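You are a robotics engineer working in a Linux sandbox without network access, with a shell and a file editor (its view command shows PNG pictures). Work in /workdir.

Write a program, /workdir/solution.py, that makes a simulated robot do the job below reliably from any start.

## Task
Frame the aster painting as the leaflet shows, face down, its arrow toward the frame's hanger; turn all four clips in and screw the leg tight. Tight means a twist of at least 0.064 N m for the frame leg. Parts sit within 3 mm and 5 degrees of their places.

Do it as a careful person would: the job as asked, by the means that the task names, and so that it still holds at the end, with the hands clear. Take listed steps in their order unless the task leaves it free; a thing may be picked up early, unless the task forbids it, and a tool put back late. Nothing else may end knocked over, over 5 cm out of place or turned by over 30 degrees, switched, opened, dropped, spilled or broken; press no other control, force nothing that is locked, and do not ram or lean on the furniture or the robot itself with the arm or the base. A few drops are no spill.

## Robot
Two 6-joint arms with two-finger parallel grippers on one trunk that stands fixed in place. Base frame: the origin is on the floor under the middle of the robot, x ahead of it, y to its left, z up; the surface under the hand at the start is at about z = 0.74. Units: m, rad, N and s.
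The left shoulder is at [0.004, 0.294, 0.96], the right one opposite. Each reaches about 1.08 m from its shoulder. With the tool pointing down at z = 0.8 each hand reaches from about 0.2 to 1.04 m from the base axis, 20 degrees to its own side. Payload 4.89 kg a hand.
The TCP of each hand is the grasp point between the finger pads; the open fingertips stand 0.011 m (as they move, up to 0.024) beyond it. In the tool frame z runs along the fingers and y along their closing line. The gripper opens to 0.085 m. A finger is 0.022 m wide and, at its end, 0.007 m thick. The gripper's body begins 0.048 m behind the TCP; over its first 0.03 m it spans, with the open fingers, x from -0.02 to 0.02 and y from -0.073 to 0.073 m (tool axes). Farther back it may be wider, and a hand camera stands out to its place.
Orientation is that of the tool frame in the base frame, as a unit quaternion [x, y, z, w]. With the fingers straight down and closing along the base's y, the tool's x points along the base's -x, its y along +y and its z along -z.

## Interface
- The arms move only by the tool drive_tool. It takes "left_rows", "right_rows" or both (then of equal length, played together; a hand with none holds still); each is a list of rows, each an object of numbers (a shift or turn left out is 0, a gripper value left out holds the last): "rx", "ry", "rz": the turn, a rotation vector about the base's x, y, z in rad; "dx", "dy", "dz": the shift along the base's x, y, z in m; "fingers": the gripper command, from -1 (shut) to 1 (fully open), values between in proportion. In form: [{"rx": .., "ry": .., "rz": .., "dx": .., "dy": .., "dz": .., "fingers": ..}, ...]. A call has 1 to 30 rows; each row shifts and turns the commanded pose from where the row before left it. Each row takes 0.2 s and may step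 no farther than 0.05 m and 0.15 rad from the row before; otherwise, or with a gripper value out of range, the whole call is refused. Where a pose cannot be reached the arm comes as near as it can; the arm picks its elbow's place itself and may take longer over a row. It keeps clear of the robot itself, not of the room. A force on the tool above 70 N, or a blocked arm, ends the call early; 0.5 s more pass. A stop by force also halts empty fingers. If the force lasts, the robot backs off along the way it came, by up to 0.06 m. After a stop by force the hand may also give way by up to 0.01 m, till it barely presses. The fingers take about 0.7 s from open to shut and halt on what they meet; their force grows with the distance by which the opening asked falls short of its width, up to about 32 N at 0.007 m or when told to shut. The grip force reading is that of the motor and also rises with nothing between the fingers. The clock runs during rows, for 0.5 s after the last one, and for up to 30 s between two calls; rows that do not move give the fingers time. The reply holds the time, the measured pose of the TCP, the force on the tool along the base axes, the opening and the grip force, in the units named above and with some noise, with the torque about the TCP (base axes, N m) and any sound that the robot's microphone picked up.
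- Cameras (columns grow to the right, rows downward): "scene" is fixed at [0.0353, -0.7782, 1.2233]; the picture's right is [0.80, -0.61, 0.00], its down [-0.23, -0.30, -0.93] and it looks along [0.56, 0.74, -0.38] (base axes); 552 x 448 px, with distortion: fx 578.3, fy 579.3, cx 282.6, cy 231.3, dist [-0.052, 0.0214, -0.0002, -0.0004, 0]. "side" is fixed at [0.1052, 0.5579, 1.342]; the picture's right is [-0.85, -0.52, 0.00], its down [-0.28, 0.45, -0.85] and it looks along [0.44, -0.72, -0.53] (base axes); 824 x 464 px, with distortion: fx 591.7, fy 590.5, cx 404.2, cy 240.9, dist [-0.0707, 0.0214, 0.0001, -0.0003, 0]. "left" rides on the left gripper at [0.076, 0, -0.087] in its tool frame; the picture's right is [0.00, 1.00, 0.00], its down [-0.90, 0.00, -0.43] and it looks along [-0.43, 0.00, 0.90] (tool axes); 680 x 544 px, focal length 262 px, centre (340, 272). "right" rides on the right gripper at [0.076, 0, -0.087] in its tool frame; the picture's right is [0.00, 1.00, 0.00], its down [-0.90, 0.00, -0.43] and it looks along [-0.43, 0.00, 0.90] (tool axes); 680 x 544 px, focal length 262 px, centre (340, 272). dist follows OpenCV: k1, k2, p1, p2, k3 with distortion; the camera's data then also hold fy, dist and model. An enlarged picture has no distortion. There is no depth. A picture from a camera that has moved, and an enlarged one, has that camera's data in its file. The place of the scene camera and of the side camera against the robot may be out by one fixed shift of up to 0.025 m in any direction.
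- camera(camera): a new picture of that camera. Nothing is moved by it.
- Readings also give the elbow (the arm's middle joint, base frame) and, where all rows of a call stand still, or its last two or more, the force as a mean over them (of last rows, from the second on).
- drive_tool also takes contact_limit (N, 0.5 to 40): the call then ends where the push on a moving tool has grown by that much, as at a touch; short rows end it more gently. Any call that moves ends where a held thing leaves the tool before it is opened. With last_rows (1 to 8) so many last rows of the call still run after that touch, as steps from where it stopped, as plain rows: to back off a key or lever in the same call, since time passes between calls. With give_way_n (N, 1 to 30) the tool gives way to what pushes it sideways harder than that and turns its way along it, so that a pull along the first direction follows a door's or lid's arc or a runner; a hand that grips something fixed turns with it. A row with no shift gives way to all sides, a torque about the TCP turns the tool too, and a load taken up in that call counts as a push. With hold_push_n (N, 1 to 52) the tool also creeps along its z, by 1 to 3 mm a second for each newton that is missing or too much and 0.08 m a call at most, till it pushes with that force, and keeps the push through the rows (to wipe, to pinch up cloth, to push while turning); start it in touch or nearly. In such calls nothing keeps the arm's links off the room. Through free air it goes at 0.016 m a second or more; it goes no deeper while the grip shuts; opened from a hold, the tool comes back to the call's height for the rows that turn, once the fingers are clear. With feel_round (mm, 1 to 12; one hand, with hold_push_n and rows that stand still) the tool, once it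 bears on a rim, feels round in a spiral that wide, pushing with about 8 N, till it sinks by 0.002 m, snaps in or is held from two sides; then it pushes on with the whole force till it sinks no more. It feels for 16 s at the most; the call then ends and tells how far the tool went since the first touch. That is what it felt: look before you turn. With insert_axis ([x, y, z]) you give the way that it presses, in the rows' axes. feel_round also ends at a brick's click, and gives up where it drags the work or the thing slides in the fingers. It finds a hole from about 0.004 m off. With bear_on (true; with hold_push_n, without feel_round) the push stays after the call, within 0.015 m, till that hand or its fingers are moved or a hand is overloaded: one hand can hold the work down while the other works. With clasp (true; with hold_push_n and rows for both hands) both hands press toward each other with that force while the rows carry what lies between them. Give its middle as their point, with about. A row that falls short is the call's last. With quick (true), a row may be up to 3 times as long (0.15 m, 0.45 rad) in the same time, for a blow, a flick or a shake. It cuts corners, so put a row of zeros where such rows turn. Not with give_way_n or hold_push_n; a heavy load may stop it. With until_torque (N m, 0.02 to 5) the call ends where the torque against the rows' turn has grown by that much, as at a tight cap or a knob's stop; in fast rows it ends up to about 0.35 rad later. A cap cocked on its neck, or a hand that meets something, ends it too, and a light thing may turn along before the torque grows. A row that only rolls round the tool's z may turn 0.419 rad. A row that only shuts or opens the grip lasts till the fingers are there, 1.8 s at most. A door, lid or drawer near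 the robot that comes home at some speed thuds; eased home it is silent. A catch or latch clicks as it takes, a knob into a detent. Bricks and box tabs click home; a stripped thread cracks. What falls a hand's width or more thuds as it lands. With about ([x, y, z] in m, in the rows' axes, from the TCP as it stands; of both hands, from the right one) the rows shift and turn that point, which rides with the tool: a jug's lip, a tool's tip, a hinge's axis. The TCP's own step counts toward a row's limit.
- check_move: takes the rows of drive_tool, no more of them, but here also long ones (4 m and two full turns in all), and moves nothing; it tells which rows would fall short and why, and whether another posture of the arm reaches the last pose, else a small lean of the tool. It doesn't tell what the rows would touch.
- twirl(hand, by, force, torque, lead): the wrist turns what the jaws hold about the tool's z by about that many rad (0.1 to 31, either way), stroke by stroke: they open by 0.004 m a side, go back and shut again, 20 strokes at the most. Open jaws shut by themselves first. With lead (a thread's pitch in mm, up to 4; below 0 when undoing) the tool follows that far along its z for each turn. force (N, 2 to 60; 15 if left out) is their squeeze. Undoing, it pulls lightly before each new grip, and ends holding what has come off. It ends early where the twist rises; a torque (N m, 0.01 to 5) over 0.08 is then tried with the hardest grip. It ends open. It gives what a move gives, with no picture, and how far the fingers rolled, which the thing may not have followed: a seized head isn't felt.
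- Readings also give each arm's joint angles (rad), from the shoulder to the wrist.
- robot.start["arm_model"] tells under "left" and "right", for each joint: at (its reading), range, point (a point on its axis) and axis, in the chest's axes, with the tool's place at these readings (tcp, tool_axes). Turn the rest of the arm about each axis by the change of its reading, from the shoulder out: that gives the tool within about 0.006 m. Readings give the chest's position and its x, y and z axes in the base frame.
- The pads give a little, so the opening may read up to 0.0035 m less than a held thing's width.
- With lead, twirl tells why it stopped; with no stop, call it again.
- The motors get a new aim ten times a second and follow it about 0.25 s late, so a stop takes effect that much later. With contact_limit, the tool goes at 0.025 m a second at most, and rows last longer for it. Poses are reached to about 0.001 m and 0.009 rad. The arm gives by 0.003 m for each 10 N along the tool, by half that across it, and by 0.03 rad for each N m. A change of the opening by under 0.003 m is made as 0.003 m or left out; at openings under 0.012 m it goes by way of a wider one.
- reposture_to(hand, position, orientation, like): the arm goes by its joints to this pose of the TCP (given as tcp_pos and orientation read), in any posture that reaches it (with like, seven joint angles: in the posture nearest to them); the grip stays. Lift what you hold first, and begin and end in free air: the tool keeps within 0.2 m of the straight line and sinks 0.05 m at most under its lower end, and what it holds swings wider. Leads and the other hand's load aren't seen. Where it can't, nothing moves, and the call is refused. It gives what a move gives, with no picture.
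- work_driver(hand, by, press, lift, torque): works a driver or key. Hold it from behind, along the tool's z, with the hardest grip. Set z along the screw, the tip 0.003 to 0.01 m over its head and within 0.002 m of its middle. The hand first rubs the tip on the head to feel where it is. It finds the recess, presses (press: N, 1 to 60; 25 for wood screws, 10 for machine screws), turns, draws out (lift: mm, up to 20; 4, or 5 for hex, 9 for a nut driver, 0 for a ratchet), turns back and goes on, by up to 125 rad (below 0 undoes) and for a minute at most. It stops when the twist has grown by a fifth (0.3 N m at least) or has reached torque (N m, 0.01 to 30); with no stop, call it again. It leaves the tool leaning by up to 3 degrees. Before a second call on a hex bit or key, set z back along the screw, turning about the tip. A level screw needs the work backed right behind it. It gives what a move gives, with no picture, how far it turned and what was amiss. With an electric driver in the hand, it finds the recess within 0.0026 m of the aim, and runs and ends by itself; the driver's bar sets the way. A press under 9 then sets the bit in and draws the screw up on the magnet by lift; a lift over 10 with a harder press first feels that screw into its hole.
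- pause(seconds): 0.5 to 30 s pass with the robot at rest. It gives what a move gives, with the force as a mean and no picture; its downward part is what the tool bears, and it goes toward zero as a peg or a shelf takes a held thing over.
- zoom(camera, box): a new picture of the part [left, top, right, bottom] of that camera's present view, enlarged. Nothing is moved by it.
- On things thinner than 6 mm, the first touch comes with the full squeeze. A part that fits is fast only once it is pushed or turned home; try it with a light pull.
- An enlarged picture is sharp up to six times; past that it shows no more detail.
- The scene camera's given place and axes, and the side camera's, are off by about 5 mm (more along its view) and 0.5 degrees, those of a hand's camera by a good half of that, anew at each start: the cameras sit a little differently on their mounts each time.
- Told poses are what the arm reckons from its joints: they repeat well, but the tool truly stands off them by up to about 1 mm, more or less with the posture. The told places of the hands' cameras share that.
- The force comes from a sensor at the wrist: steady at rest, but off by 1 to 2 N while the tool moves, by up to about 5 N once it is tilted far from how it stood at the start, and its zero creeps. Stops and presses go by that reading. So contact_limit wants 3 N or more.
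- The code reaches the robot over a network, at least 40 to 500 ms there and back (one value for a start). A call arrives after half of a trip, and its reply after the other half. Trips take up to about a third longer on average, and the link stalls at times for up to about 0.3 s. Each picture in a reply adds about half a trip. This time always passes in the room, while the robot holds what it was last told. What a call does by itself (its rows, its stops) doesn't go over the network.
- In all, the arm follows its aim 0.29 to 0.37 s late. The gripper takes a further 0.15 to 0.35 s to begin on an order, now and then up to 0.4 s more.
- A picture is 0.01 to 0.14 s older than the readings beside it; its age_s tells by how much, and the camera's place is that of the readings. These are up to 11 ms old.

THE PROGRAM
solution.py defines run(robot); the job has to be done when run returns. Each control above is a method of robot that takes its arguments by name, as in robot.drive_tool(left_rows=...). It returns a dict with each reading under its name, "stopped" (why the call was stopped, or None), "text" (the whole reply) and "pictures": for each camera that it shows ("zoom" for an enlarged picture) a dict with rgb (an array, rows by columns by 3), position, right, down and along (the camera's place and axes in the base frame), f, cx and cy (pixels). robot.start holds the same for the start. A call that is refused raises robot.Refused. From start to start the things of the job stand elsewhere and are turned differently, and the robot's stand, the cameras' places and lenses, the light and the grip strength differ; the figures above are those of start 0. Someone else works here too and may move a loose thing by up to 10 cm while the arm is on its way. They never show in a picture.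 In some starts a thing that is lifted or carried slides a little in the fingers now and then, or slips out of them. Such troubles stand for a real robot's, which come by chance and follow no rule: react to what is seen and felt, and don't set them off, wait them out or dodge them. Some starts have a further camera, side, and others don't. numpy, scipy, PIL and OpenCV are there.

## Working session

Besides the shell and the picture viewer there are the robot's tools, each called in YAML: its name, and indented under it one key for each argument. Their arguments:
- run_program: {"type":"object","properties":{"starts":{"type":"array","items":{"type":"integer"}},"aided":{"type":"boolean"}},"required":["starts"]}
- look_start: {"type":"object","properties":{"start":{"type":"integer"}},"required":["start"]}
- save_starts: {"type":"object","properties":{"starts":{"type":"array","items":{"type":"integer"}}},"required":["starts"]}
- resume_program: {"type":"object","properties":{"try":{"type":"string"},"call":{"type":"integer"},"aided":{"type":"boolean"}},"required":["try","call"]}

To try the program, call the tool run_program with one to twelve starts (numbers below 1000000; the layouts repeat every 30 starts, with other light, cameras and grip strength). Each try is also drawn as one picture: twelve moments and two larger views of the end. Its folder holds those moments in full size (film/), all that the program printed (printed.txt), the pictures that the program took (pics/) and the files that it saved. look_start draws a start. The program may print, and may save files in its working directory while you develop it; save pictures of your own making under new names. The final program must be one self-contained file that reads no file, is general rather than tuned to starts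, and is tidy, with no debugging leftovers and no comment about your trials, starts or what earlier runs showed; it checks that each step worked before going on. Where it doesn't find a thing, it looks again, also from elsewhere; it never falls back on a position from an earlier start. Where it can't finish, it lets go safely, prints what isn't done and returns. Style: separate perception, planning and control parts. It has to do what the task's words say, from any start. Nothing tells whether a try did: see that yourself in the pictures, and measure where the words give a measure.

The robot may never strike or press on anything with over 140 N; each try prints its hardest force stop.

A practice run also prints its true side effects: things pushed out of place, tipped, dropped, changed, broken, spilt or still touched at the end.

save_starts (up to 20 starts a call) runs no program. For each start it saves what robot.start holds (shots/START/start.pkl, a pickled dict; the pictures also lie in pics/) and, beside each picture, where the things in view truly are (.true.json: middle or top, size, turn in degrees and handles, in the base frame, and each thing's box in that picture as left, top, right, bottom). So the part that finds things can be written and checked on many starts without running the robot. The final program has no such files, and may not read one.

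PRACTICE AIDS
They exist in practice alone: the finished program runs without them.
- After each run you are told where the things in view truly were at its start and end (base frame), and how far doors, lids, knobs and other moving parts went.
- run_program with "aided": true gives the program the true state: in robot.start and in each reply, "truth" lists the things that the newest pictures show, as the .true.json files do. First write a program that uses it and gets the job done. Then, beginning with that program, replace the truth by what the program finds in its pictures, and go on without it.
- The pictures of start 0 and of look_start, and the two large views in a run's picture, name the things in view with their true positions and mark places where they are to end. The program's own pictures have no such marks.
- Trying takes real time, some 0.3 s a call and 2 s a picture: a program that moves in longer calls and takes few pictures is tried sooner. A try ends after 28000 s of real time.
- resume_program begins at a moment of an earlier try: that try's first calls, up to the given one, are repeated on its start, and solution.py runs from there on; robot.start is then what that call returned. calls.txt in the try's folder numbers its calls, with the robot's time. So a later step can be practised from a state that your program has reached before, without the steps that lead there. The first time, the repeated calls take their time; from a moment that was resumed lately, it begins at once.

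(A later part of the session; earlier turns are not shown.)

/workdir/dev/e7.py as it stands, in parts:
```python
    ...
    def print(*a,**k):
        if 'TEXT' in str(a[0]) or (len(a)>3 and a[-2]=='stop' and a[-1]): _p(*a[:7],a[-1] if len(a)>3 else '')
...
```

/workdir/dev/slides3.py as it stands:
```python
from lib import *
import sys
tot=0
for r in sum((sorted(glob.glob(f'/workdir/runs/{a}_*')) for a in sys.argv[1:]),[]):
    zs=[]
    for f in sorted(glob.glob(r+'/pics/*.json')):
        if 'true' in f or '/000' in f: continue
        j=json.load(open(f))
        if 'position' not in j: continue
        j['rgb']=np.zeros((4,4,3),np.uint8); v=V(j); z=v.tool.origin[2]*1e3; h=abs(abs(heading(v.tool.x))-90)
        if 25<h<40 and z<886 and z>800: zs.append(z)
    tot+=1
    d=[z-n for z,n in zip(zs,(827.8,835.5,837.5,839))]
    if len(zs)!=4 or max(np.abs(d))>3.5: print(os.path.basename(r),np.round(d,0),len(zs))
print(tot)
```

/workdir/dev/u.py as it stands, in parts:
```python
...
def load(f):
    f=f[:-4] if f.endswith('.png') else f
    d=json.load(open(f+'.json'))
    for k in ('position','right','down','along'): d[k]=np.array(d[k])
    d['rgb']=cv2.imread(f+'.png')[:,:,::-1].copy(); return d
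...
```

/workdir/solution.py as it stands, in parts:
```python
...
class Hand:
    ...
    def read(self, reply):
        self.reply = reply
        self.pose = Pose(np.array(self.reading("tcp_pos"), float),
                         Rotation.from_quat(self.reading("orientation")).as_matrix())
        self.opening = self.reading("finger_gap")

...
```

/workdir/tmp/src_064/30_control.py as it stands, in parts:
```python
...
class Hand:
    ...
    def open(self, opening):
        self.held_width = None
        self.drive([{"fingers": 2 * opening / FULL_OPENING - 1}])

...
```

run_program:
  starts: [649,650,651,652,653,654,655,656,657,658,659,660]

```text
start 649: the program ran to its end; ended at 707 s after 258 calls; force stops 0; side effects: none; picture: runs/064_start649/film.png
truly, at the start (base frame, m): acrylic pane middle [0.295, -0.275, 0.799], turned -90.0 degrees; window mount middle [0.43, 0.205, 0.799], turned -90.0 degrees; aster painting middle [0.43, -0.275, 0.799], turned -90.0 degrees; frame backboard middle [0.291, 0.205, 0.799], turned -90.0 degrees; frame leg middle [0.26, -0.105, 0.788], turned -90.0 degrees; picture frame leaflet middle [0.677, -0.024, 0.873], turned -89.0 degrees; far turn clip middle [0.458, -0.003, 0.767], turned to 0.0 degrees (shut 0.0, open 90.0); left turn clip middle [0.402, 0.048, 0.767], turned to 0.0 degrees (shut 0.0, open 90.0); right turn clip middle [0.398, -0.118, 0.767], turned to 0.0 degrees (shut 0.0, open 90.0); picture frame middle [0.4, -0.035, 0.757], turned -90.0 degrees; near turn clip middle [0.342, -0.083, 0.767], turned to 0.0 degrees (shut 0.0, open 90.0); picture frame drawing board middle [0.37, -0.035, 0.75], turned -90.0 degrees
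truly, at the end (base frame, m): acrylic pane middle [0.398, -0.039, 0.755], turned -90.0 degrees; window mount middle [0.398, -0.04, 0.757], turned -90.0 degrees; aster painting middle [0.398, -0.039, 0.759], turned -90.0 degrees; frame backboard middle [0.397, -0.039, 0.764], turned -90.0 degrees; frame leg middle [0.423, -0.039, 0.797], turned -92.0 degrees; right turn clip middle [0.406, -0.112, 0.767], turned to 91.1 degrees (shut 0.0, open 90.0); left turn clip middle [0.39, 0.033, 0.767], turned to 90.2 degrees (shut 0.0, open 90.0); near turn clip middle [0.35, -0.077, 0.767], turned to 90.0 degrees (shut 0.0, open 90.0); far turn clip middle [0.445, 0.002, 0.767], turned to 89.4 degrees (shut 0.0, open 90.0)
truly, parts that move: far turn clip turns from 0 (shut) to 90 (open) degrees: 0 at the start, 0 to 89.5 on the way, 89.4 at the end; left turn clip turns from 0 (shut) to 90 (open) degrees: 0 at the start, 0 to 90.2 on the way, 90.2 at the end; right turn clip turns from 0 (shut) to 90 (open) degrees: 0 at the start, 0 to 91.2 on the way, 91.1 at the end; near turn clip turns from 0 (shut) to 90 (open) degrees: 0 at the start, 0 to 90 on the way, 90 at the end
The leg has taken a twist of 0.12 N m.
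The painting is framed, the clips are turned in and the leg is tight.

start 650: the program ran to its end; ended at 677 s after 259 calls; force stops 0; side effects: none; picture: runs/064_start650/film.png
truly, at the start (base frame, m): acrylic pane middle [0.295, -0.225, 0.799], turned -90.0 degrees; window mount middle [0.43, 0.255, 0.799], turned -90.0 degrees; aster painting middle [0.43, -0.225, 0.799], turned -90.0 degrees; frame backboard middle [0.291, 0.255, 0.799], turned -90.0 degrees; frame leg middle [0.26, -0.055, 0.788], turned -90.0 degrees; picture frame leaflet middle [0.662, 0.089, 0.873], turned -91.0 degrees; right turn clip middle [0.398, -0.068, 0.767], turned to 0.0 degrees (shut 0.0, open 90.0); far turn clip middle [0.458, 0.047, 0.767], turned to 0.0 degrees (shut 0.0, open 90.0); left turn clip middle [0.402, 0.098, 0.767], turned to 0.0 degrees (shut 0.0, open 90.0); near turn clip middle [0.342, -0.033, 0.767], turned to 0.0 degrees (shut 0.0, open 90.0); picture frame middle [0.4, 0.015, 0.757], turned -90.0 degrees; picture frame drawing board middle [0.37, 0.015, 0.75], turned -90.0 degrees
truly, at the end (base frame, m): acrylic pane middle [0.398, 0.016, 0.755], turned -91.0 degrees; window mount middle [0.398, 0.015, 0.757], turned -92.0 degrees; aster painting middle [0.397, 0.015, 0.759], turned -92.0 degrees; frame backboard middle [0.398, 0.015, 0.764], turned -92.0 degrees; frame leg middle [0.424, 0.015, 0.797], turned -92.0 degrees; left turn clip middle [0.391, 0.088, 0.767], turned to 90.0 degrees (shut 0.0, open 90.0); right turn clip middle [0.404, -0.058, 0.767], turned to 89.1 degrees (shut 0.0, open 90.0); near turn clip middle [0.349, -0.022, 0.767], turned to 89.9 degrees (shut 0.0, open 90.0); far turn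 clip middle [0.446, 0.056, 0.767], turned to 89.7 degrees (shut 0.0, open 90.0)
truly, parts that move: right turn clip turns from 0 (shut) to 90 (open) degrees: 0 at the start, 0 to 89.1 on the way, 89.1 at the end; far turn clip turns from 0 (shut) to 90 (open) degrees: 0 at the start, 0 to 89.9 on the way, 89.7 at the end; left turn clip turns from 0 (shut) to 90 (open) degrees: 0 at the start, 0 to 90 on the way, 90 at the end; near turn clip turns from 0 (shut) to 90 (open) degrees: 0 at the start, 0 to 89.9 on the way, 89.9 at the end
The leg has taken a twist of 0.12 N m.
The painting is framed, the clips are turned in and the leg is tight.

start 651: the program ran to its end; ended at 710 s after 256 calls; force stops 0; side effects: none; picture: runs/064_start651/film.png
truly, at the start (base frame, m): acrylic pane middle [0.295, -0.225, 0.799], turned -90.0 degrees; window mount middle [0.43, 0.255, 0.799], turned -90.0 degrees; aster painting middle [0.43, -0.225, 0.799], turned -90.0 degrees; frame backboard middle [0.291, 0.255, 0.799], turned -90.0 degrees; frame leg middle [0.26, -0.055, 0.788], turned -90.0 degrees; picture frame leaflet middle [0.674, 0.105, 0.873], turned -101.0 degrees; left turn clip middle [0.402, 0.098, 0.767], turned to 0.0 degrees (shut 0.0, open 90.0); far turn clip middle [0.458, 0.047, 0.767], turned to 0.0 degrees (shut 0.0, open 90.0); right turn clip middle [0.398, -0.068, 0.767], turned to 0.0 degrees (shut 0.0, open 90.0); picture frame middle [0.4, 0.015, 0.757], turned -90.0 degrees; picture frame drawing board middle [0.37, 0.015, 0.75], turned -90.0 degrees; near turn clip middle [0.342, -0.033, 0.767], turned to 0.0 degrees (shut 0.0, open 90.0)
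truly, at the end (base frame, m): acrylic pane middle [0.395, 0.015, 0.755], turned -94.0 degrees; window mount middle [0.394, 0.016, 0.757], turned -94.0 degrees; aster painting middle [0.394, 0.015, 0.759], turned -94.0 degrees; frame backboard middle [0.395, 0.016, 0.764], turned -94.0 degrees; frame leg middle [0.421, 0.014, 0.797], turned -94.0 degrees; left turn clip middle [0.392, 0.088, 0.767], turned to 90.5 degrees (shut 0.0, open 90.0); right turn clip middle [0.397, -0.058, 0.767], turned to 89.5 degrees (shut 0.0, open 90.0); near turn clip middle [0.344, -0.019, 0.767], turned to 90.4 degrees (shut 0.0, open 90.0); far turn clip middle [0.445, 0.053, 0.767], turned to 89.7 degrees (shut 0.0, open 90.0)
truly, parts that move: left turn clip turns from 0 (shut) to 90 (open) degrees: 0 at the start, 0 to 90.5 on the way, 90.5 at the end; far turn clip turns from 0 (shut) to 90 (open) degrees: 0 at the start, 0 to 89.7 on the way, 89.7 at the end; right turn clip turns from 0 (shut) to 90 (open) degrees: 0 at the start, 0 to 89.5 on the way, 89.5 at the end; near turn clip turns from 0 (shut) to 90 (open) degrees: 0 at the start, 0 to 90.4 on the way, 90.4 at the end
The leg has taken a twist of 0.12 N m.
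The painting is framed, the clips are turned in and the leg is tight.

start 652: the program ran to its end; ended at 667 s after 258 calls; force stops 0; side effects: none; picture: runs/064_start652/film.png
truly, at the start (base frame, m): acrylic pane middle [0.295, -0.225, 0.799], turned -90.0 degrees; window mount middle [0.43, 0.255, 0.799], turned -90.0 degrees; aster painting middle [0.43, -0.225, 0.799], turned -90.0 degrees; frame backboard middle [0.291, 0.255, 0.799], turned -90.0 degrees; frame leg middle [0.26, -0.055, 0.788], turned -90.0 degrees; picture frame leaflet middle [0.668, -0.063, 0.873], turned -92.0 degrees; left turn clip middle [0.402, 0.098, 0.767], turned to 0.0 degrees (shut 0.0, open 90.0); right turn clip middle [0.398, -0.068, 0.767], turned to 0.0 degrees (shut 0.0, open 90.0); far turn clip middle [0.458, 0.047, 0.767], turned to 0.0 degrees (shut 0.0, open 90.0); picture frame middle [0.4, 0.015, 0.757], turned -90.0 degrees; near turn clip middle [0.342, -0.033, 0.767], turned to 0.0 degrees (shut 0.0, open 90.0); light switch rocker middle [0.986, 0.35, 1.143], turned to 7.0 degrees (shut -7.0, open 7.0)
truly, at the end (base frame, m): acrylic pane middle [0.404, 0.016, 0.755], turned -92.0 degrees; window mount middle [0.404, 0.015, 0.757], turned -92.0 degrees; aster painting middle [0.404, 0.015, 0.759], turned -92.0 degrees; frame backboard middle [0.404, 0.015, 0.764], turned -92.0 degrees; frame leg middle [0.43, 0.014, 0.797], turned -92.0 degrees; left turn clip middle [0.398, 0.088, 0.767], turned to 89.9 degrees (shut 0.0, open 90.0); right turn clip middle [0.409, -0.058, 0.767], turned to 89.7 degrees (shut 0.0, open 90.0); near turn clip middle [0.355, -0.022, 0.767], turned to 89.9 degrees (shut 0.0, open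 90.0); far turn clip middle [0.452, 0.056, 0.767], turned to 90.1 degrees (shut 0.0, open 90.0)
truly, parts that move: left turn clip turns from 0 (shut) to 90 (open) degrees: 0 at the start, 0 to 90 on the way, 89.9 at the end; right turn clip turns from 0 (shut) to 90 (open) degrees: 0 at the start, 0 to 89.7 on the way, 89.7 at the end; far turn clip turns from 0 (shut) to 90 (open) degrees: 0 at the start, 0 to 90.1 on the way, 90.1 at the end; near turn clip turns from 0 (shut) to 90 (open) degrees: 0 at the start, 0 to 89.9 on the way, 89.9 at the end; light switch rocker turns from -7 (shut) to 7 (open) degrees: 7 at the start, 7 to 7 on the way, 7 at the end
The leg has taken a twist of 0.12 N m.
The painting is framed, the clips are turned in and the leg is tight.

start 653: the program ran to its end; ended at 663 s after 259 calls; force stops 0; side effects: none; picture: runs/064_start653/film.png
truly, at the start (base frame, m): acrylic pane middle [0.345, -0.225, 0.799], turned -90.0 degrees; window mount middle [0.48, 0.255, 0.799], turned -90.0 degrees; aster painting middle [0.48, -0.225, 0.799], turned -90.0 degrees; frame backboard middle [0.341, 0.255, 0.799], turned -90.0 degrees; frame leg middle [0.31, -0.055, 0.788], turned -90.0 degrees; picture frame leaflet middle [0.727, 0.074, 0.873], turned -94.0 degrees; light switch rocker middle [1.035, 0.35, 1.143], turned to 7.0 degrees (shut -7.0, open 7.0); left turn clip middle [0.452, 0.098, 0.767], turned to 0.0 degrees (shut 0.0, open 90.0); far turn clip middle [0.508, 0.047, 0.767], turned to 0.0 degrees (shut 0.0, open 90.0)
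truly, at the end (base frame, m): acrylic pane middle [0.452, 0.014, 0.755], turned -91.0 degrees; window mount middle [0.451, 0.014, 0.757], turned -91.0 degrees; aster painting middle [0.451, 0.014, 0.759], turned -91.0 degrees; frame backboard middle [0.451, 0.013, 0.764], turned -91.0 degrees; frame leg middle [0.477, 0.013, 0.797], turned -85.0 degrees; right turn clip middle [0.458, -0.059, 0.767], turned to 89.6 degrees (shut 0.0, open 90.0); left turn clip middle [0.444, 0.086, 0.767], turned to 89.8 degrees (shut 0.0, open 90.0); near turn clip middle [0.403, -0.024, 0.767], turned to 90.2 degrees (shut 0.0, open 90.0); far turn clip middle [0.499, 0.055, 0.767], turned to 89.4 degrees (shut 0.0, open 90.0)
truly, parts that move: light switch rocker turns from -7 (shut) to 7 (open) degrees: 7 at the start, 7 to 7 on the way, 7 at the end; left turn clip turns from 0 (shut) to 90 (open) degrees: 0 at the start, 0 to 89.8 on the way, 89.8 at the end; far turn clip turns from 0 (shut) to 90 (open) degrees: 0 at the start, 0 to 89.5 on the way, 89.4 at the end; near turn clip turns from 0 (shut) to 90 (open) degrees: 0 at the start, 0 to 90.2 on the way, 90.2 at the end; right turn clip turns from 0 (shut) to 90 (open) degrees: 0 at the start, 0 to 89.6 on the way, 89.6 at the end
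The leg has taken a twist of 0.12 N m.
The painting is framed, the clips are turned in and the leg is tight.

start 654: the program ran to its end; ended at 680 s after 258 calls; force stops 0; side effects: none; picture: runs/064_start654/film.png
truly, at the start (base frame, m): acrylic pane middle [0.295, -0.225, 0.799], turned -90.0 degrees; window mount middle [0.43, 0.255, 0.799], turned -90.0 degrees; aster painting middle [0.43, -0.225, 0.799], turned -90.0 degrees; frame backboard middle [0.291, 0.255, 0.799], turned -90.0 degrees; frame leg middle [0.26, -0.055, 0.788], turned -90.0 degrees; picture frame leaflet middle [0.673, 0.065, 0.873], turned -95.0 degrees; light switch rocker middle [0.986, 0.35, 1.143], turned to 7.0 degrees (shut -7.0, open 7.0); right turn clip middle [0.398, -0.068, 0.767], turned to 0.0 degrees (shut 0.0, open 90.0); far turn clip middle [0.458, 0.047, 0.767], turned to 0.0 degrees (shut 0.0, open 90.0); near turn clip middle [0.342, -0.033, 0.767], turned to 0.0 degrees (shut 0.0, open 90.0); picture frame middle [0.4, 0.015, 0.757], turned -90.0 degrees; left turn clip middle [0.402, 0.098, 0.767], turned to 0.0 degrees (shut 0.0, open 90.0); picture frame drawing board middle [0.37, 0.015, 0.75], turned -90.0 degrees
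truly, at the end (base frame, m): acrylic pane middle [0.402, 0.013, 0.755], turned -92.0 degrees; window mount middle [0.402, 0.013, 0.757], turned -92.0 degrees; aster painting middle [0.401, 0.013, 0.759], turned -92.0 degrees; frame backboard middle [0.401, 0.013, 0.764], turned -92.0 degrees; frame leg middle [0.427, 0.012, 0.797], turned -91.0 degrees; left turn clip middle [0.396, 0.086, 0.767], turned to 90.0 degrees (shut 0.0, open 90.0); right turn clip middle [0.407, -0.059, 0.767], turned to 90.2 degrees (shut 0.0, open 90.0); near turn clip middle [0.353, -0.023, 0.767], turned to 89.8 degrees (shut 0.0, open 90.0); far turn clip middle [0.45, 0.054, 0.767], turned to 89.4 degrees (shut 0.0, open 90.0)
truly, parts that move: light switch rocker turns from -7 (shut) to 7 (open) degrees: 7 at the start, 7 to 7 on the way, 7 at the end; right turn clip turns from 0 (shut) to 90 (open) degrees: 0 at the start, 0 to 90.2 on the way, 90.2 at the end; far turn clip turns from 0 (shut) to 90 (open) degrees: 0 at the start, 0 to 89.4 on the way, 89.4 at the end; near turn clip turns from 0 (shut) to 90 (open) degrees: 0 at the start, 0 to 89.8 on the way, 89.8 at the end; left turn clip turns from 0 (shut) to 90 (open) degrees: 0 at the start, 0 to 90 on the way, 90 at the end
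The leg has taken a twist of 0.12 N m.
The painting is framed, the clips are turned in and the leg is tight.

start 655: the program ran to its end; ended at 698 s after 256 calls; force stops 0; side effects: none; picture: runs/064_start655/film.png
truly, at the start (base frame, m): acrylic pane middle [0.295, -0.225, 0.799], turned -90.0 degrees; window mount middle [0.43, 0.255, 0.799], turned -90.0 degrees; aster painting middle [0.43, -0.225, 0.799], turned -90.0 degrees; frame backboard middle [0.291, 0.255, 0.799], turned -90.0 degrees; frame leg middle [0.26, -0.055, 0.788], turned -90.0 degrees; picture frame leaflet middle [0.64, 0.105, 0.873], turned -89.0 degrees; right turn clip middle [0.398, -0.068, 0.767], turned to 0.0 degrees (shut 0.0, open 90.0); left turn clip middle [0.402, 0.098, 0.767], turned to 0.0 degrees (shut 0.0, open 90.0); far turn clip middle [0.458, 0.047, 0.767], turned to 0.0 degrees (shut 0.0, open 90.0); near turn clip middle [0.342, -0.033, 0.767], turned to 0.0 degrees (shut 0.0, open 90.0); picture frame middle [0.4, 0.015, 0.757], turned -90.0 degrees
truly, at the end (base frame, m): acrylic pane middle [0.399, 0.02, 0.755], turned -91.0 degrees; window mount middle [0.399, 0.02, 0.757], turned -91.0 degrees; aster painting middle [0.399, 0.02, 0.759], turned -91.0 degrees; frame backboard middle [0.399, 0.021, 0.764], turned -91.0 degrees; frame leg middle [0.425, 0.02, 0.797], turned -92.0 degrees; left turn clip middle [0.392, 0.093, 0.767], turned to 89.8 degrees (shut 0.0, open 90.0); right turn clip middle [0.405, -0.052, 0.767], turned to 90.2 degrees (shut 0.0, open 90.0); near turn clip middle [0.35, -0.017, 0.767], turned to 89.7 degrees (shut 0.0, open 90.0); far turn clip middle [0.447, 0.061, 0.767], turned to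 89.8 degrees (shut 0.0, open 90.0); picture frame leaflet middle [0.64, 0.105, 0.873], turned -89.0 degrees
truly, parts that move: right turn clip turns from 0 (shut) to 90 (open) degrees: 0 at the start, 0 to 90.2 on the way, 90.2 at the end; left turn clip turns from 0 (shut) to 90 (open) degrees: 0 at the start, 0 to 89.8 on the way, 89.8 at the end; far turn clip turns from 0 (shut) to 90 (open) degrees: 0 at the start, 0 to 89.8 on the way, 89.8 at the end; near turn clip turns from 0 (shut) to 90 (open) degrees: 0 at the start, 0 to 89.7 on the way, 89.7 at the end
The leg has taken a twist of 0.12 N m.
The painting is framed, the clips are turned in and the leg is tight.

start 656: the program ran to its end; ended at 648 s after 258 calls; force stops 0; side effects: none; picture: runs/064_start656/film.png
truly, at the start (base frame, m): acrylic pane middle [0.295, -0.175, 0.799], turned -90.0 degrees; window mount middle [0.43, 0.305, 0.799], turned -90.0 degrees; aster painting middle [0.43, -0.175, 0.799], turned -90.0 degrees; frame backboard middle [0.291, 0.305, 0.799], turned -90.0 degrees; frame leg middle [0.26, -0.005, 0.788], turned -90.0 degrees; right turn clip middle [0.398, -0.018, 0.767], turned to 0.0 degrees (shut 0.0, open 90.0); near turn clip middle [0.342, 0.017, 0.767], turned to 0.0 degrees (shut 0.0, open 90.0); far turn clip middle [0.458, 0.097, 0.767], turned to 0.0 degrees (shut 0.0, open 90.0); picture frame leaflet middle [0.69, 0.112, 0.873], turned -100.0 degrees; picture frame middle [0.4, 0.065, 0.757], turned -90.0 degrees; picture frame drawing board middle [0.37, 0.065, 0.75], turned -90.0 degrees; left turn clip middle [0.402, 0.148, 0.767], turned to 0.0 degrees (shut 0.0, open 90.0)
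truly, at the end (base frame, m): acrylic pane middle [0.397, 0.065, 0.755], turned -91.0 degrees; window mount middle [0.397, 0.065, 0.757], turned -91.0 degrees; aster painting middle [0.397, 0.064, 0.759], turned -91.0 degrees; frame backboard middle [0.397, 0.065, 0.764], turned -91.0 degrees; frame leg middle [0.423, 0.065, 0.797], turned -92.0 degrees; left turn clip middle [0.39, 0.138, 0.767], turned to 90.0 degrees (shut 0.0, open 90.0); right turn clip middle [0.404, -0.007, 0.767], turned to 89.8 degrees (shut 0.0, open 90.0); near turn clip middle [0.349, 0.028, 0.767], turned to 90.7 degrees (shut 0.0, open 90.0); far turn clip middle [0.445, 0.107, 0.767], turned to 89.9 degrees (shut 0.0, open 90.0)
truly, parts that move: right turn clip turns from 0 (shut) to 90 (open) degrees: 0 at the start, 0 to 89.8 on the way, 89.8 at the end; near turn clip turns from 0 (shut) to 90 (open) degrees: 0 at the start, 0 to 90.7 on the way, 90.7 at the end; far turn clip turns from 0 (shut) to 90 (open) degrees: 0 at the start, 0 to 89.9 on the way, 89.9 at the end; left turn clip turns from 0 (shut) to 90 (open) degrees: 0 at the start, 0 to 90 on the way, 90 at the end
The leg has taken a twist of 0.12 N m.
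The painting is framed, the clips are turned in and the leg is tight.

start 657: the program ran to its end; ended at 668 s after 261 calls; force stops 0; side effects: none; picture: runs/064_start657/film.png
truly, at the start (base frame, m): acrylic pane middle [0.295, -0.225, 0.799], turned -90.0 degrees; window mount middle [0.43, 0.255, 0.799], turned -90.0 degrees; aster painting middle [0.43, -0.225, 0.799], turned -90.0 degrees; frame backboard middle [0.291, 0.255, 0.799], turned -90.0 degrees; frame leg middle [0.26, -0.055, 0.788], turned -90.0 degrees; left turn clip middle [0.402, 0.098, 0.767], turned to 0.0 degrees (shut 0.0, open 90.0); far turn clip middle [0.458, 0.047, 0.767], turned to 0.0 degrees (shut 0.0, open 90.0); picture frame leaflet middle [0.673, -0.027, 0.873], turned -97.0 degrees; picture frame middle [0.4, 0.015, 0.757], turned -90.0 degrees; picture frame drawing board middle [0.37, 0.015, 0.75], turned -90.0 degrees; right turn clip middle [0.398, -0.068, 0.767], turned to 0.0 degrees (shut 0.0, open 90.0); near turn clip middle [0.342, -0.033, 0.767], turned to 0.0 degrees (shut 0.0, open 90.0)
truly, at the end (base frame, m): acrylic pane middle [0.401, 0.018, 0.755], turned -92.0 degrees; window mount middle [0.401, 0.019, 0.757], turned -92.0 degrees; aster painting middle [0.401, 0.019, 0.759], turned -92.0 degrees; frame backboard middle [0.401, 0.019, 0.764], turned -93.0 degrees; frame leg middle [0.427, 0.018, 0.797], turned -91.0 degrees; left turn clip middle [0.395, 0.091, 0.767], turned to 90.0 degrees (shut 0.0, open 90.0); right turn clip middle [0.406, -0.054, 0.767], turned to 89.7 degrees (shut 0.0, open 90.0); near turn clip middle [0.352, -0.018, 0.767], turned to 90.3 degrees (shut 0.0, open 90.0); far turn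 clip middle [0.45, 0.059, 0.767], turned to 89.7 degrees (shut 0.0, open 90.0)
truly, parts that move: left turn clip turns from 0 (shut) to 90 (open) degrees: 0 at the start, 0 to 90 on the way, 90 at the end; far turn clip turns from 0 (shut) to 90 (open) degrees: 0 at the start, 0 to 89.7 on the way, 89.7 at the end; right turn clip turns from 0 (shut) to 90 (open) degrees: 0 at the start, 0 to 89.7 on the way, 89.7 at the end; near turn clip turns from 0 (shut) to 90 (open) degrees: 0 at the start, 0 to 90.3 on the way, 90.3 at the end
The leg has taken a twist of 0.12 N m.
The painting is framed, the clips are turned in and the leg is tight.

start 658: the program ran to its end; ended at 721 s after 259 calls; force stops 0; side effects: none; picture: runs/064_start658/film.png
truly, at the start (base frame, m): acrylic pane middle [0.345, -0.325, 0.799], turned -90.0 degrees; window mount middle [0.48, 0.155, 0.799], turned -90.0 degrees; aster painting middle [0.48, -0.325, 0.799], turned -90.0 degrees; frame backboard middle [0.341, 0.155, 0.799], turned -90.0 degrees; frame leg middle [0.31, -0.155, 0.788], turned -90.0 degrees; left turn clip middle [0.452, -0.002, 0.767], turned to 0.0 degrees (shut 0.0, open 90.0); far turn clip middle [0.508, -0.053, 0.767], turned to 0.0 degrees (shut 0.0, open 90.0); picture frame leaflet middle [0.692, -0.125, 0.873], turned -90.0 degrees; picture frame middle [0.45, -0.085, 0.757], turned -90.0 degrees; picture frame drawing board middle [0.42, -0.085, 0.75], turned -90.0 degrees; near turn clip middle [0.392, -0.133, 0.767], turned to 0.0 degrees (shut 0.0, open 90.0); right turn clip middle [0.448, -0.168, 0.767], turned to 0.0 degrees (shut 0.0, open 90.0)
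truly, at the end (base frame, m): acrylic pane middle [0.449, -0.073, 0.755], turned -97.0 degrees; window mount middle [0.449, -0.072, 0.757], turned -97.0 degrees; aster painting middle [0.449, -0.072, 0.759], turned -97.0 degrees; frame backboard middle [0.448, -0.072, 0.764], turned -97.0 degrees; frame leg middle [0.474, -0.075, 0.797], turned -97.0 degrees; left turn clip middle [0.449, 0.0, 0.767], turned to 89.8 degrees (shut 0.0, open 90.0); right turn clip middle [0.448, -0.146, 0.767], turned to 89.7 degrees (shut 0.0, open 90.0); far turn clip middle [0.501, -0.037, 0.767], turned to 90.2 degrees (shut 0.0, open 90.0); near turn clip middle [0.397, -0.105, 0.767], turned to 90.1 degrees (shut 0.0, open 90.0)
truly, parts that move: left turn clip turns from 0 (shut) to 90 (open) degrees: 0 at the start, 0 to 89.8 on the way, 89.8 at the end; far turn clip turns from 0 (shut) to 90 (open) degrees: 0 at the start, 0 to 90.2 on the way, 90.2 at the end; near turn clip turns from 0 (shut) to 90 (open) degrees: 0 at the start, 0 to 90.2 on the way, 90.1 at the end; right turn clip turns from 0 (shut) to 90 (open) degrees: 0 at the start, 0 to 89.7 on the way, 89.7 at the end
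The leg has taken a twist of 0.12 N m.
The painting is framed, the clips are turned in and the leg is tight.

start 659: the program ran to its end; ended at 639 s after 255 calls; force stops 0; side effects: none; picture: runs/064_start659/film.png
truly, at the start (base frame, m): acrylic pane middle [0.295, -0.175, 0.799], turned -90.0 degrees; window mount middle [0.43, 0.305, 0.799], turned -90.0 degrees; aster painting middle [0.43, -0.175, 0.799], turned -90.0 degrees; frame backboard middle [0.291, 0.305, 0.799], turned -90.0 degrees; frame leg middle [0.26, -0.005, 0.788], turned -90.0 degrees; right turn clip middle [0.398, -0.018, 0.767], turned to 0.0 degrees (shut 0.0, open 90.0); picture frame leaflet middle [0.656, 0.12, 0.873], turned -84.0 degrees; far turn clip middle [0.458, 0.097, 0.767], turned to 0.0 degrees (shut 0.0, open 90.0); near turn clip middle [0.342, 0.017, 0.767], turned to 0.0 degrees (shut 0.0, open 90.0); picture frame middle [0.4, 0.065, 0.757], turned -90.0 degrees; left turn clip middle [0.402, 0.148, 0.767], turned to 0.0 degrees (shut 0.0, open 90.0); picture frame drawing board middle [0.37, 0.065, 0.75], turned -90.0 degrees
truly, at the end (base frame, m): acrylic pane middle [0.399, 0.066, 0.755], turned -89.0 degrees; window mount middle [0.399, 0.065, 0.757], turned -89.0 degrees; aster painting middle [0.399, 0.066, 0.759], turned -89.0 degrees; frame backboard middle [0.399, 0.066, 0.764], turned -89.0 degrees; frame leg middle [0.425, 0.066, 0.797], turned -91.0 degrees; left turn clip middle [0.389, 0.138, 0.767], turned to 89.8 degrees (shut 0.0, open 90.0); right turn clip middle [0.409, -0.006, 0.767], turned to 90.9 degrees (shut 0.0, open 90.0); near turn clip middle [0.352, 0.027, 0.767], turned to 90.5 degrees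 (shut 0.0, open 90.0); far turn clip middle [0.445, 0.109, 0.767], turned to 90.1 degrees (shut 0.0, open 90.0)
truly, parts that move: right turn clip turns from 0 (shut) to 90 (open) degrees: 0 at the start, 0 to 90.9 on the way, 90.9 at the end; far turn clip turns from 0 (shut) to 90 (open) degrees: 0 at the start, 0 to 90.1 on the way, 90.1 at the end; near turn clip turns from 0 (shut) to 90 (open) degrees: 0 at the start, 0 to 90.5 on the way, 90.5 at the end; left turn clip turns from 0 (shut) to 90 (open) degrees: 0 at the start, 0 to 89.8 on the way, 89.8 at the end
The leg has taken a twist of 0.12 N m.
The painting is framed, the clips are turned in and the leg is tight.

start 660: the program ran to its end; ended at 677 s after 264 calls; force stops 0; side effects: none; picture: runs/064_start660/film.png
truly, at the start (base frame, m): acrylic pane middle [0.395, -0.325, 0.799], turned -90.0 degrees; window mount middle [0.53, 0.155, 0.799], turned -90.0 degrees; aster painting middle [0.53, -0.325, 0.799], turned -90.0 degrees; frame backboard middle [0.391, 0.155, 0.799], turned -90.0 degrees; frame leg middle [0.36, -0.155, 0.788], turned -90.0 degrees; left turn clip middle [0.502, -0.002, 0.767], turned to 0.0 degrees (shut 0.0, open 90.0); far turn clip middle [0.558, -0.053, 0.767], turned to 0.0 degrees (shut 0.0, open 90.0); picture frame leaflet middle [0.768, -0.058, 0.873], turned -99.0 degrees; picture frame middle [0.5, -0.085, 0.757], turned -90.0 degrees; picture frame drawing board middle [0.47, -0.085, 0.75], turned -90.0 degrees; near turn clip middle [0.442, -0.133, 0.767], turned to 0.0 degrees (shut 0.0, open 90.0); right turn clip middle [0.498, -0.168, 0.767], turned to 0.0 degrees (shut 0.0, open 90.0)
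truly, at the end (base frame, m): acrylic pane middle [0.499, -0.085, 0.755], turned -90.0 degrees; window mount middle [0.499, -0.084, 0.757], turned -90.0 degrees; aster painting middle [0.499, -0.085, 0.759], turned -90.0 degrees; frame backboard middle [0.499, -0.085, 0.764], turned -90.0 degrees; frame leg middle [0.525, -0.085, 0.797], turned -90.0 degrees; left turn clip middle [0.491, -0.012, 0.767], turned to 90.5 degrees (shut 0.0, open 90.0); right turn clip middle [0.507, -0.157, 0.767], turned to 90.4 degrees (shut 0.0, open 90.0); near turn clip middle [0.451, -0.123, 0.767], turned to 90.0 degrees (shut 0.0, open 90.0); far turn clip middle [0.546, -0.043, 0.767], turned to 90.6 degrees (shut 0.0, open 90.0)
truly, parts that move: left turn clip turns from 0 (shut) to 90 (open) degrees: 0 at the start, 0 to 90.5 on the way, 90.5 at the end; far turn clip turns from 0 (shut) to 90 (open) degrees: 0 at the start, 0 to 90.6 on the way, 90.6 at the end; near turn clip turns from 0 (shut) to 90 (open) degrees: 0 at the start, 0 to 90 on the way, 90 at the end; right turn clip turns from 0 (shut) to 90 (open) degrees: 0 at the start, 0 to 90.5 on the way, 90.4 at the end
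The leg has taken a twist of 0.12 N m.
The painting is framed, the clips are turned in and the leg is tight.
```

```bash
cd /workdir/dev; cat t41.py | head -30; python3 t41.py 064; python3 slides3.py 064 | tail -15
```

```text
from lib import *
import sys
ims=[]
for r in sorted(glob.glob(f'/workdir/runs/{sys.argv[1]}_*')):
    calls=[l.split() for l in open(r+'/calls.txt')]
    cams=[int(c[0]) for c in calls if c[-1]=='camera']
    fs=sorted(f for f in glob.glob(r+'/pics/*.png') if '/000' not in f)
    gaps=np.diff(cams)-1
    k=[i for i in range(len(gaps)-3) if list(gaps[i:i+3])==[2,1,1] and gaps[i-1]>=7][0]
    im=cv2.imread(fs[k])[20:320,220:460].copy()
    cv2.putText(im,r[-3:],(2,295),0,0.6,(255,255,255),2)
    ims.append(cv2.resize(im,None,fx=0.8,fy=0.8,interpolation=cv2.INTER_AREA))
cv2.imwrite('/workdir/tmp/m.png',np.vstack([np.hstack(ims[:6]),np.hstack(ims[6:])]))
064_start651 [ 1. -0.  5.  1.] 4
12
```

View /workdir/runs/064_start658/film.png

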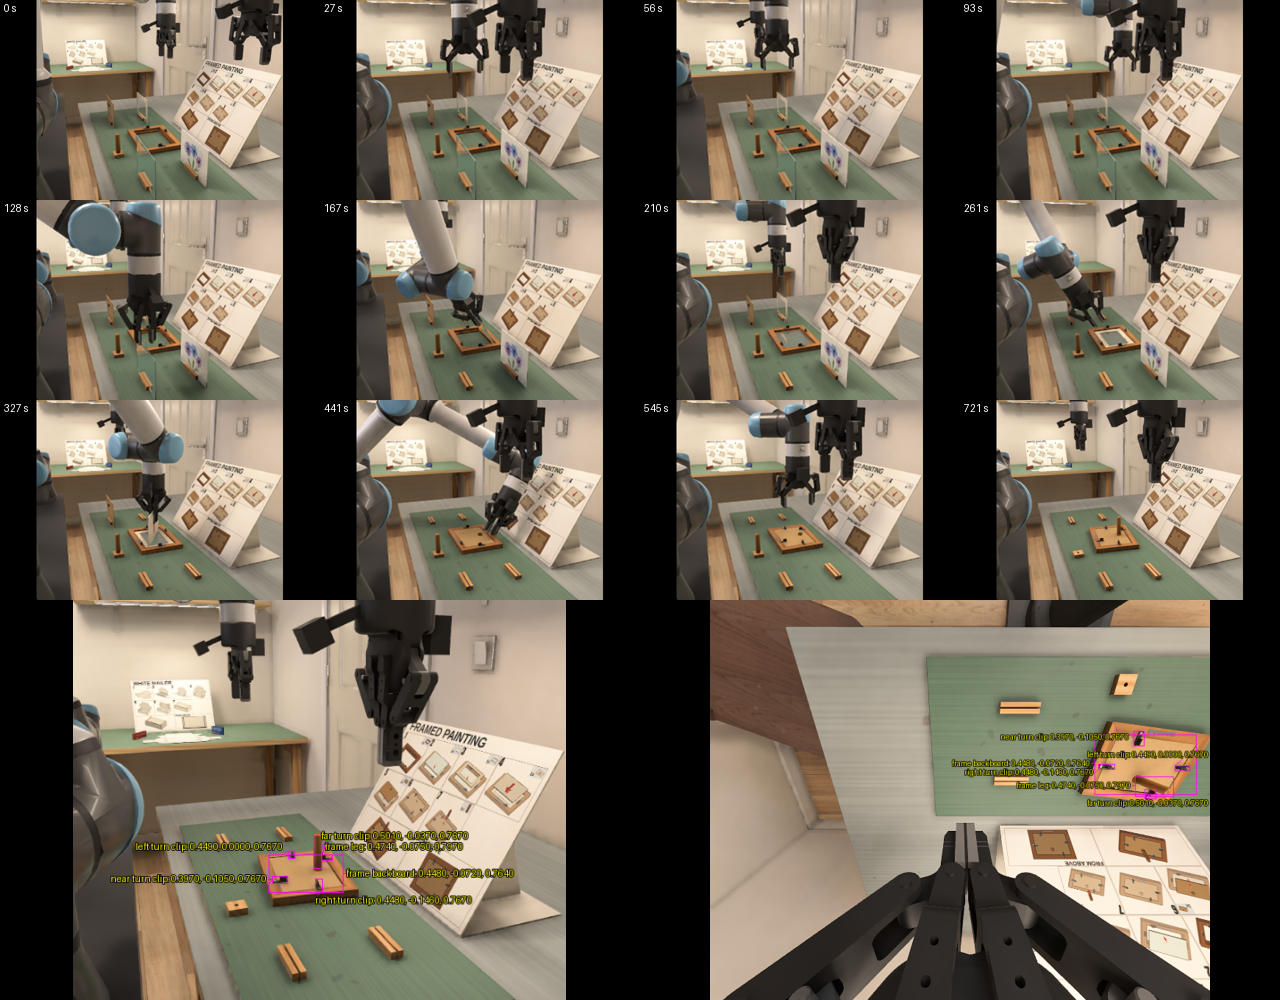

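View /workdir/tmp/m.png

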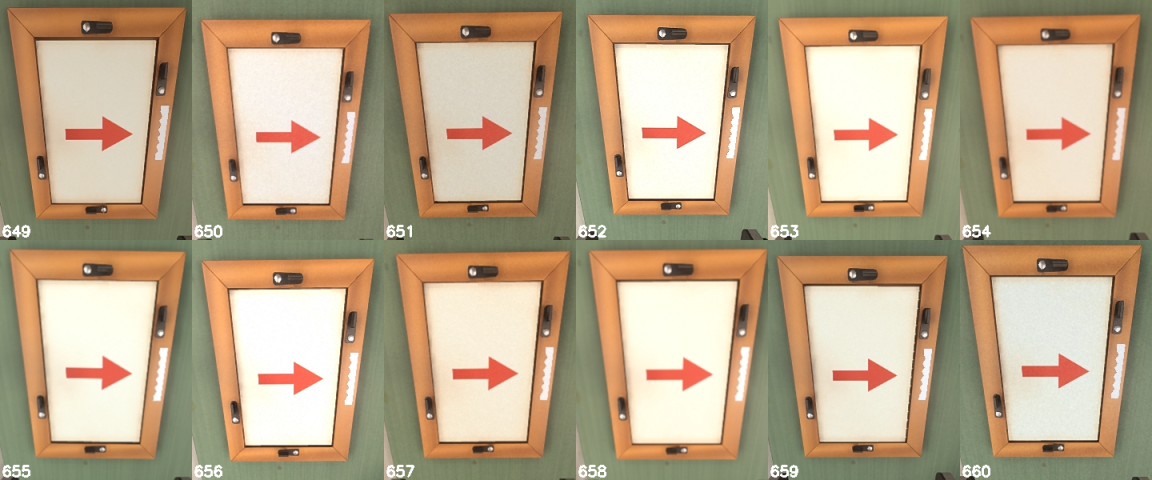

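View /workdir/runs/063_start9/film.png

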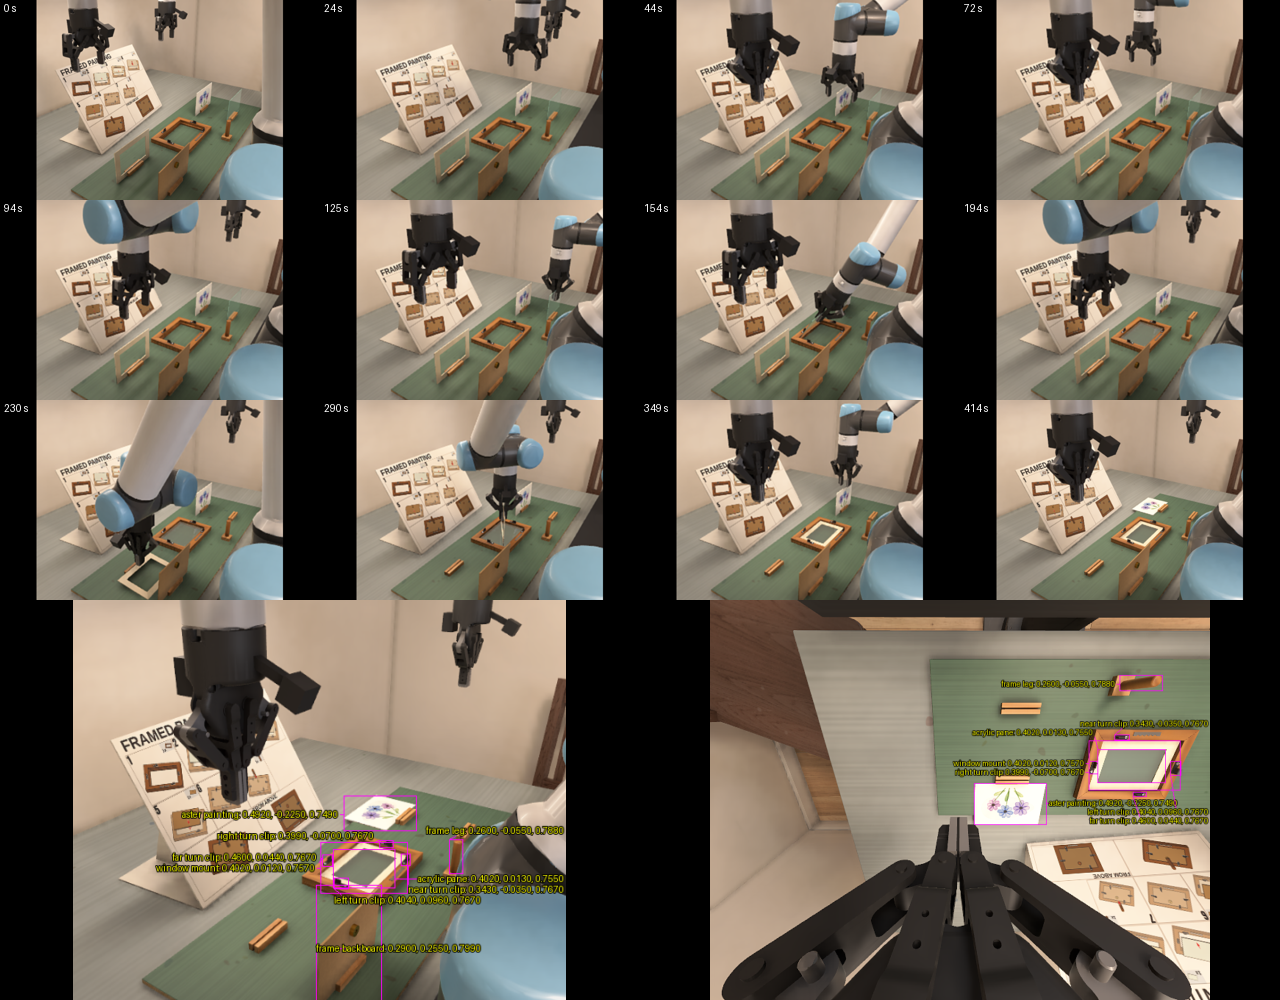

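```bash
cd /workdir; ls runs/064_start658 runs/064_start658/film; ls shots/0 shots/0/pics; python3 -c "
import json
d=json.load(open('shots/0/pics/000_scene.true.json'))
for t in (d if isinstance(d,list) else d.get('things',d)): print(t)
" | cut -c1-330
```

```text
runs/064_start658:
calls.txt
film
film.png
pics
printed.txt
solution.py

runs/064_start658/film:
00_0s.png
01_27s.png
02_56s.png
03_93s.png
04_128s.png
05_167s.png
06_210s.png
07_261s.png
08_327s.png
09_441s.png
10_545s.png
11_721s.png
shots/0:
pics
start.pkl

shots/0/pics:
000_left.json
000_left.png
000_left.true.json
000_right.json
000_right.png
000_right.true.json
000_scene.json
000_scene.png
000_scene.true.json
000_side.json
000_side.png
000_side.true.json
{'name': 'acrylic pane', 'centre': [0.395, -0.325, 0.799], 'size': [0.152, 0.102, 0.002], 'yaw': -90.0, 'tilt': 90, 'foot_top_z': [0.748, 0.85], 'box': [244, 312, 326, 448]}
{'name': 'window mount', 'centre': [0.53, 0.155, 0.799], 'size': [0.152, 0.102, 0.002], 'yaw': -90.0, 'tilt': 90, 'foot_top_z': [0.748, 0.85], 'box': [165, 194, 208, 268]}
{'name': 'aster painting', 'centre': [0.53, -0.325, 0.799], 'size': [0.152, 0.102, 0.002], 'yaw': -90.0, 'tilt': 90, 'foot_top_z': [0.748, 0.85], 'box': [324, 282, 413, 401]}
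{'name': 'frame backboard', 'centre': [0.391, 0.155, 0.799], 'size': [0.152, 0.102, 0.009], 'yaw': -90.0, 'tilt': 91, 'foot_top_z': [0.748, 0.85], 'box': [98, 209, 140, 288]}
{'name': 'frame leg', 'centre': [0.36, -0.155, 0.788], 'size': [0.015, 0.015, 0.067], 'yaw': -90.0, 'tilt': 0, 'foot_top_z': [0.755, 0.822], 'box': [178, 309, 193, 353]}
{'name': 'left turn clip', 'centre': [0.502, -0.002, 0.767], 'handles': [[0.506, -0.002, 0.77]], 'moves': 'turns', 'axis': [0.0, 0.0, -1.0], 'pivot': [0.492, -0.002, 0.764], 'now': 0.0, 'shut_open': [0.0, 90.0], 'box': [208, 273, 223, 283]}
{'name': 'far turn clip', 'centre': [0.558, -0.053, 0.767], 'handles': [[0.558, -0.057, 0.77]], 'moves': 'turns', 'axis': [0.0, 0.0, -1.0], 'pivot': [0.558, -0.043, 0.764], 'now': 0.0, 'shut_open': [0.0, 90.0], 'box': [255, 275, 266, 284]}
{'name': 'picture frame leaflet', 'centre': [0.768, -0.059, 0.873], 'size': [0.42, 0.193, 0.265], 'yaw': -99.0, 'tilt': 0, 'foot_top_z': [0.74, 1.005], 'box': [259, 104, 471, 321]}
{'name': 'picture frame', 'centre': [0.5, -0.085, 0.757], 'size': [0.192, 0.142, 0.017], 'yaw': -90.0, 'tilt': 0, 'foot_top_z': [0.748, 0.765], 'box': [176, 267, 316, 349]}
{'name': 'picture frame drawing board', 'centre': [0.47, -0.085, 0.75], 'size': [0.8, 0.3, 0.02], 'yaw': -90.0, 'tilt': 0, 'foot_top_z': [0.74, 0.76], 'box': [54, 221, 506, 465]}
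{'name': 'near turn clip', 'centre': [0.442, -0.133, 0.767], 'handles': [[0.442, -0.137, 0.77]], 'moves': 'turns', 'axis': [0.0, 0.0, 1.0], 'pivot': [0.442, -0.123, 0.764], 'now': 0.0, 'shut_open': [0.0, 90.0], 'box': [221, 316, 234, 326]}
{'name': 'right turn clip', 'centre': [0.498, -0.168, 0.767], 'handles': [[0.494, -0.168, 0.77]], 'moves': 'turns', 'axis': [0.0, 0.0, -1.0], 'pivot': [0.508, -0.168, 0.764], 'now': 0.0, 'shut_open': [0.0, 90.0], 'box': [267, 314, 282, 323]}
```

```bash
cd /workdir; cat > dev/yawlog.py <<'E'
import sys,glob,json,numpy as np
for r in sys.argv[1:]:
    calls=[l.split() for l in open(f'/workdir/runs/{r}/calls.txt')]
    cams=[c for c in calls if c[-1]=='camera']
    fs=sorted(f for f in glob.glob(f'/workdir/runs/{r}/pics/*.json') if '/000' not in f)
    out=[]
    for c,f in zip(cams,fs):
        j=json.load(open(f)); p=np.array(j['position']); rt=np.array(j['right'])
        if abs(p[2]-0.984)<0.004 and int(c[0])>55:
            out.append('%s:(%.0f,%.0f,%.1f)'%(c[0],p[0]*1e3,p[1]*1e3,(np.degrees(np.arctan2(rt[1],rt[0]))+45)%90-45))
    print(r,' '.join(out))
E
python3 dev/yawlog.py 064_start658 064_start651 064_start657; tail -32 runs/064_start658/calls.txt | tr '\n' ';'
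```

```text
064_start658 81:(452,-113,-0.4) 98:(410,-18,31.9) 113:(449,-50,0.1) 147:(453,-110,-0.2) 155:(454,-110,0.0) 158:(453,-48,-0.1) 168:(424,-36,32.3) 184:(452,-48,0.0) 192:(450,-47,0.6) 194:(450,-47,0.1) 202:(451,-48,0.5) 210:(450,-47,0.4) 219:(451,-47,0.0) 228:(451,-46,0.8) 231:(453,-106,0.7)
064_start651 80:(397,-16,-0.3) 98:(358,78,31.9) 113:(399,46,-0.0) 145:(398,-16,-0.2) 153:(398,-17,-0.7) 156:(399,43,-0.4) 166:(373,56,31.7) 181:(400,46,-0.0) 189:(399,45,-0.2) 191:(399,44,-0.2) 200:(399,45,0.0) 209:(398,44,-0.1) 217:(399,44,-0.3) 225:(397,43,-0.3) 228:(399,-16,-0.5)
064_start657 82:(401,-12,-0.2) 118:(400,48,-0.2) 150:(403,-10,0.2) 158:(403,-8,-0.2) 161:(402,50,-0.2) 186:(401,51,0.2) 194:(400,50,-0.3) 196:(400,49,-0.3) 205:(401,50,-0.1) 213:(400,50,-0.2) 221:(400,50,-0.9) 231:(401,50,-1.0) 234:(400,-9,-1.1)
228 544.8 s camera;229 549.1 s drive_tool;230 553.0 s drive_tool;231 553.2 s camera;232 557.3 s drive_tool;233 557.5 s camera;234 560.3 s drive_tool;235 563.6 s drive_tool;236 565.3 s drive_tool;237 567.0 s drive_tool;238 570.2 s drive_tool;239 570.5 s camera;240 577.5 s drive_tool;241 579.1 s drive_tool;242 580.5 s drive_tool;243 582.0 s drive_tool;244 584.5 s drive_tool;245 585.9 s drive_tool;246 588.5 s drive_tool;247 590.0 s drive_tool;248 641.8 s twirl;249 701.1 s twirl;250 702.8 s drive_tool;251 705.4 s drive_tool;252 706.9 s drive_tool;253 708.4 s drive_tool;254 710.2 s drive_tool;255 712.5 s drive_tool;256 714.0 s drive_tool;257 715.3 s drive_tool;258 717.1 s drive_tool;259 720.8 s drive_tool;
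```

```bash
cd /workdir; cmp solution.py tmp/solution_064.py && echo same; python3 - <<'E'
import ast,re,collections
s=open('solution.py').read(); t=ast.parse(s)
words=collections.Counter(re.findall(r'[A-Za-z_]\w*',s))
defs=[n.name for n in ast.walk(t) if isinstance(n,(ast.FunctionDef,ast.ClassDef))]
defs+=[x.id for n in t.body if isinstance(n,ast.Assign) for tt in n.targets for x in ast.walk(tt) if isinstance(x,ast.Name)]
defs+=[a.asname or a.name for n in t.body if isinstance(n,(ast.Import,ast.ImportFrom)) for a in n.names]
print('unused:',[d for d in defs if words[d]<2])
print('long:',[i for i,l in enumerate(s.split('\n'),1) if len(l)>100])
print([l.strip() for l in s.split('\n') if re.search(r'truth|pickle|\bopen\(["\']|imread|imwrite|trial|\bstart \d|TODO|debug|sleep',l,re.I)])
E
grep -n "print(" solution.py
```

```text
same
unused: []
long: []
[]
1221:                print(f"The {kind} has slipped.")
1411:                print("The leg has slipped.")
1455:                print(f"The leg has taken a twist of {LEG_TWIST} N m.")
1477:                    print(f"The {hand.name} hand can't withdraw: {trouble}.")
1488:                print(f"Stopped: {trouble}. Not done: {left}.")
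1491:            print("The painting is framed, the clips are turned in and the leg is tight.")
```

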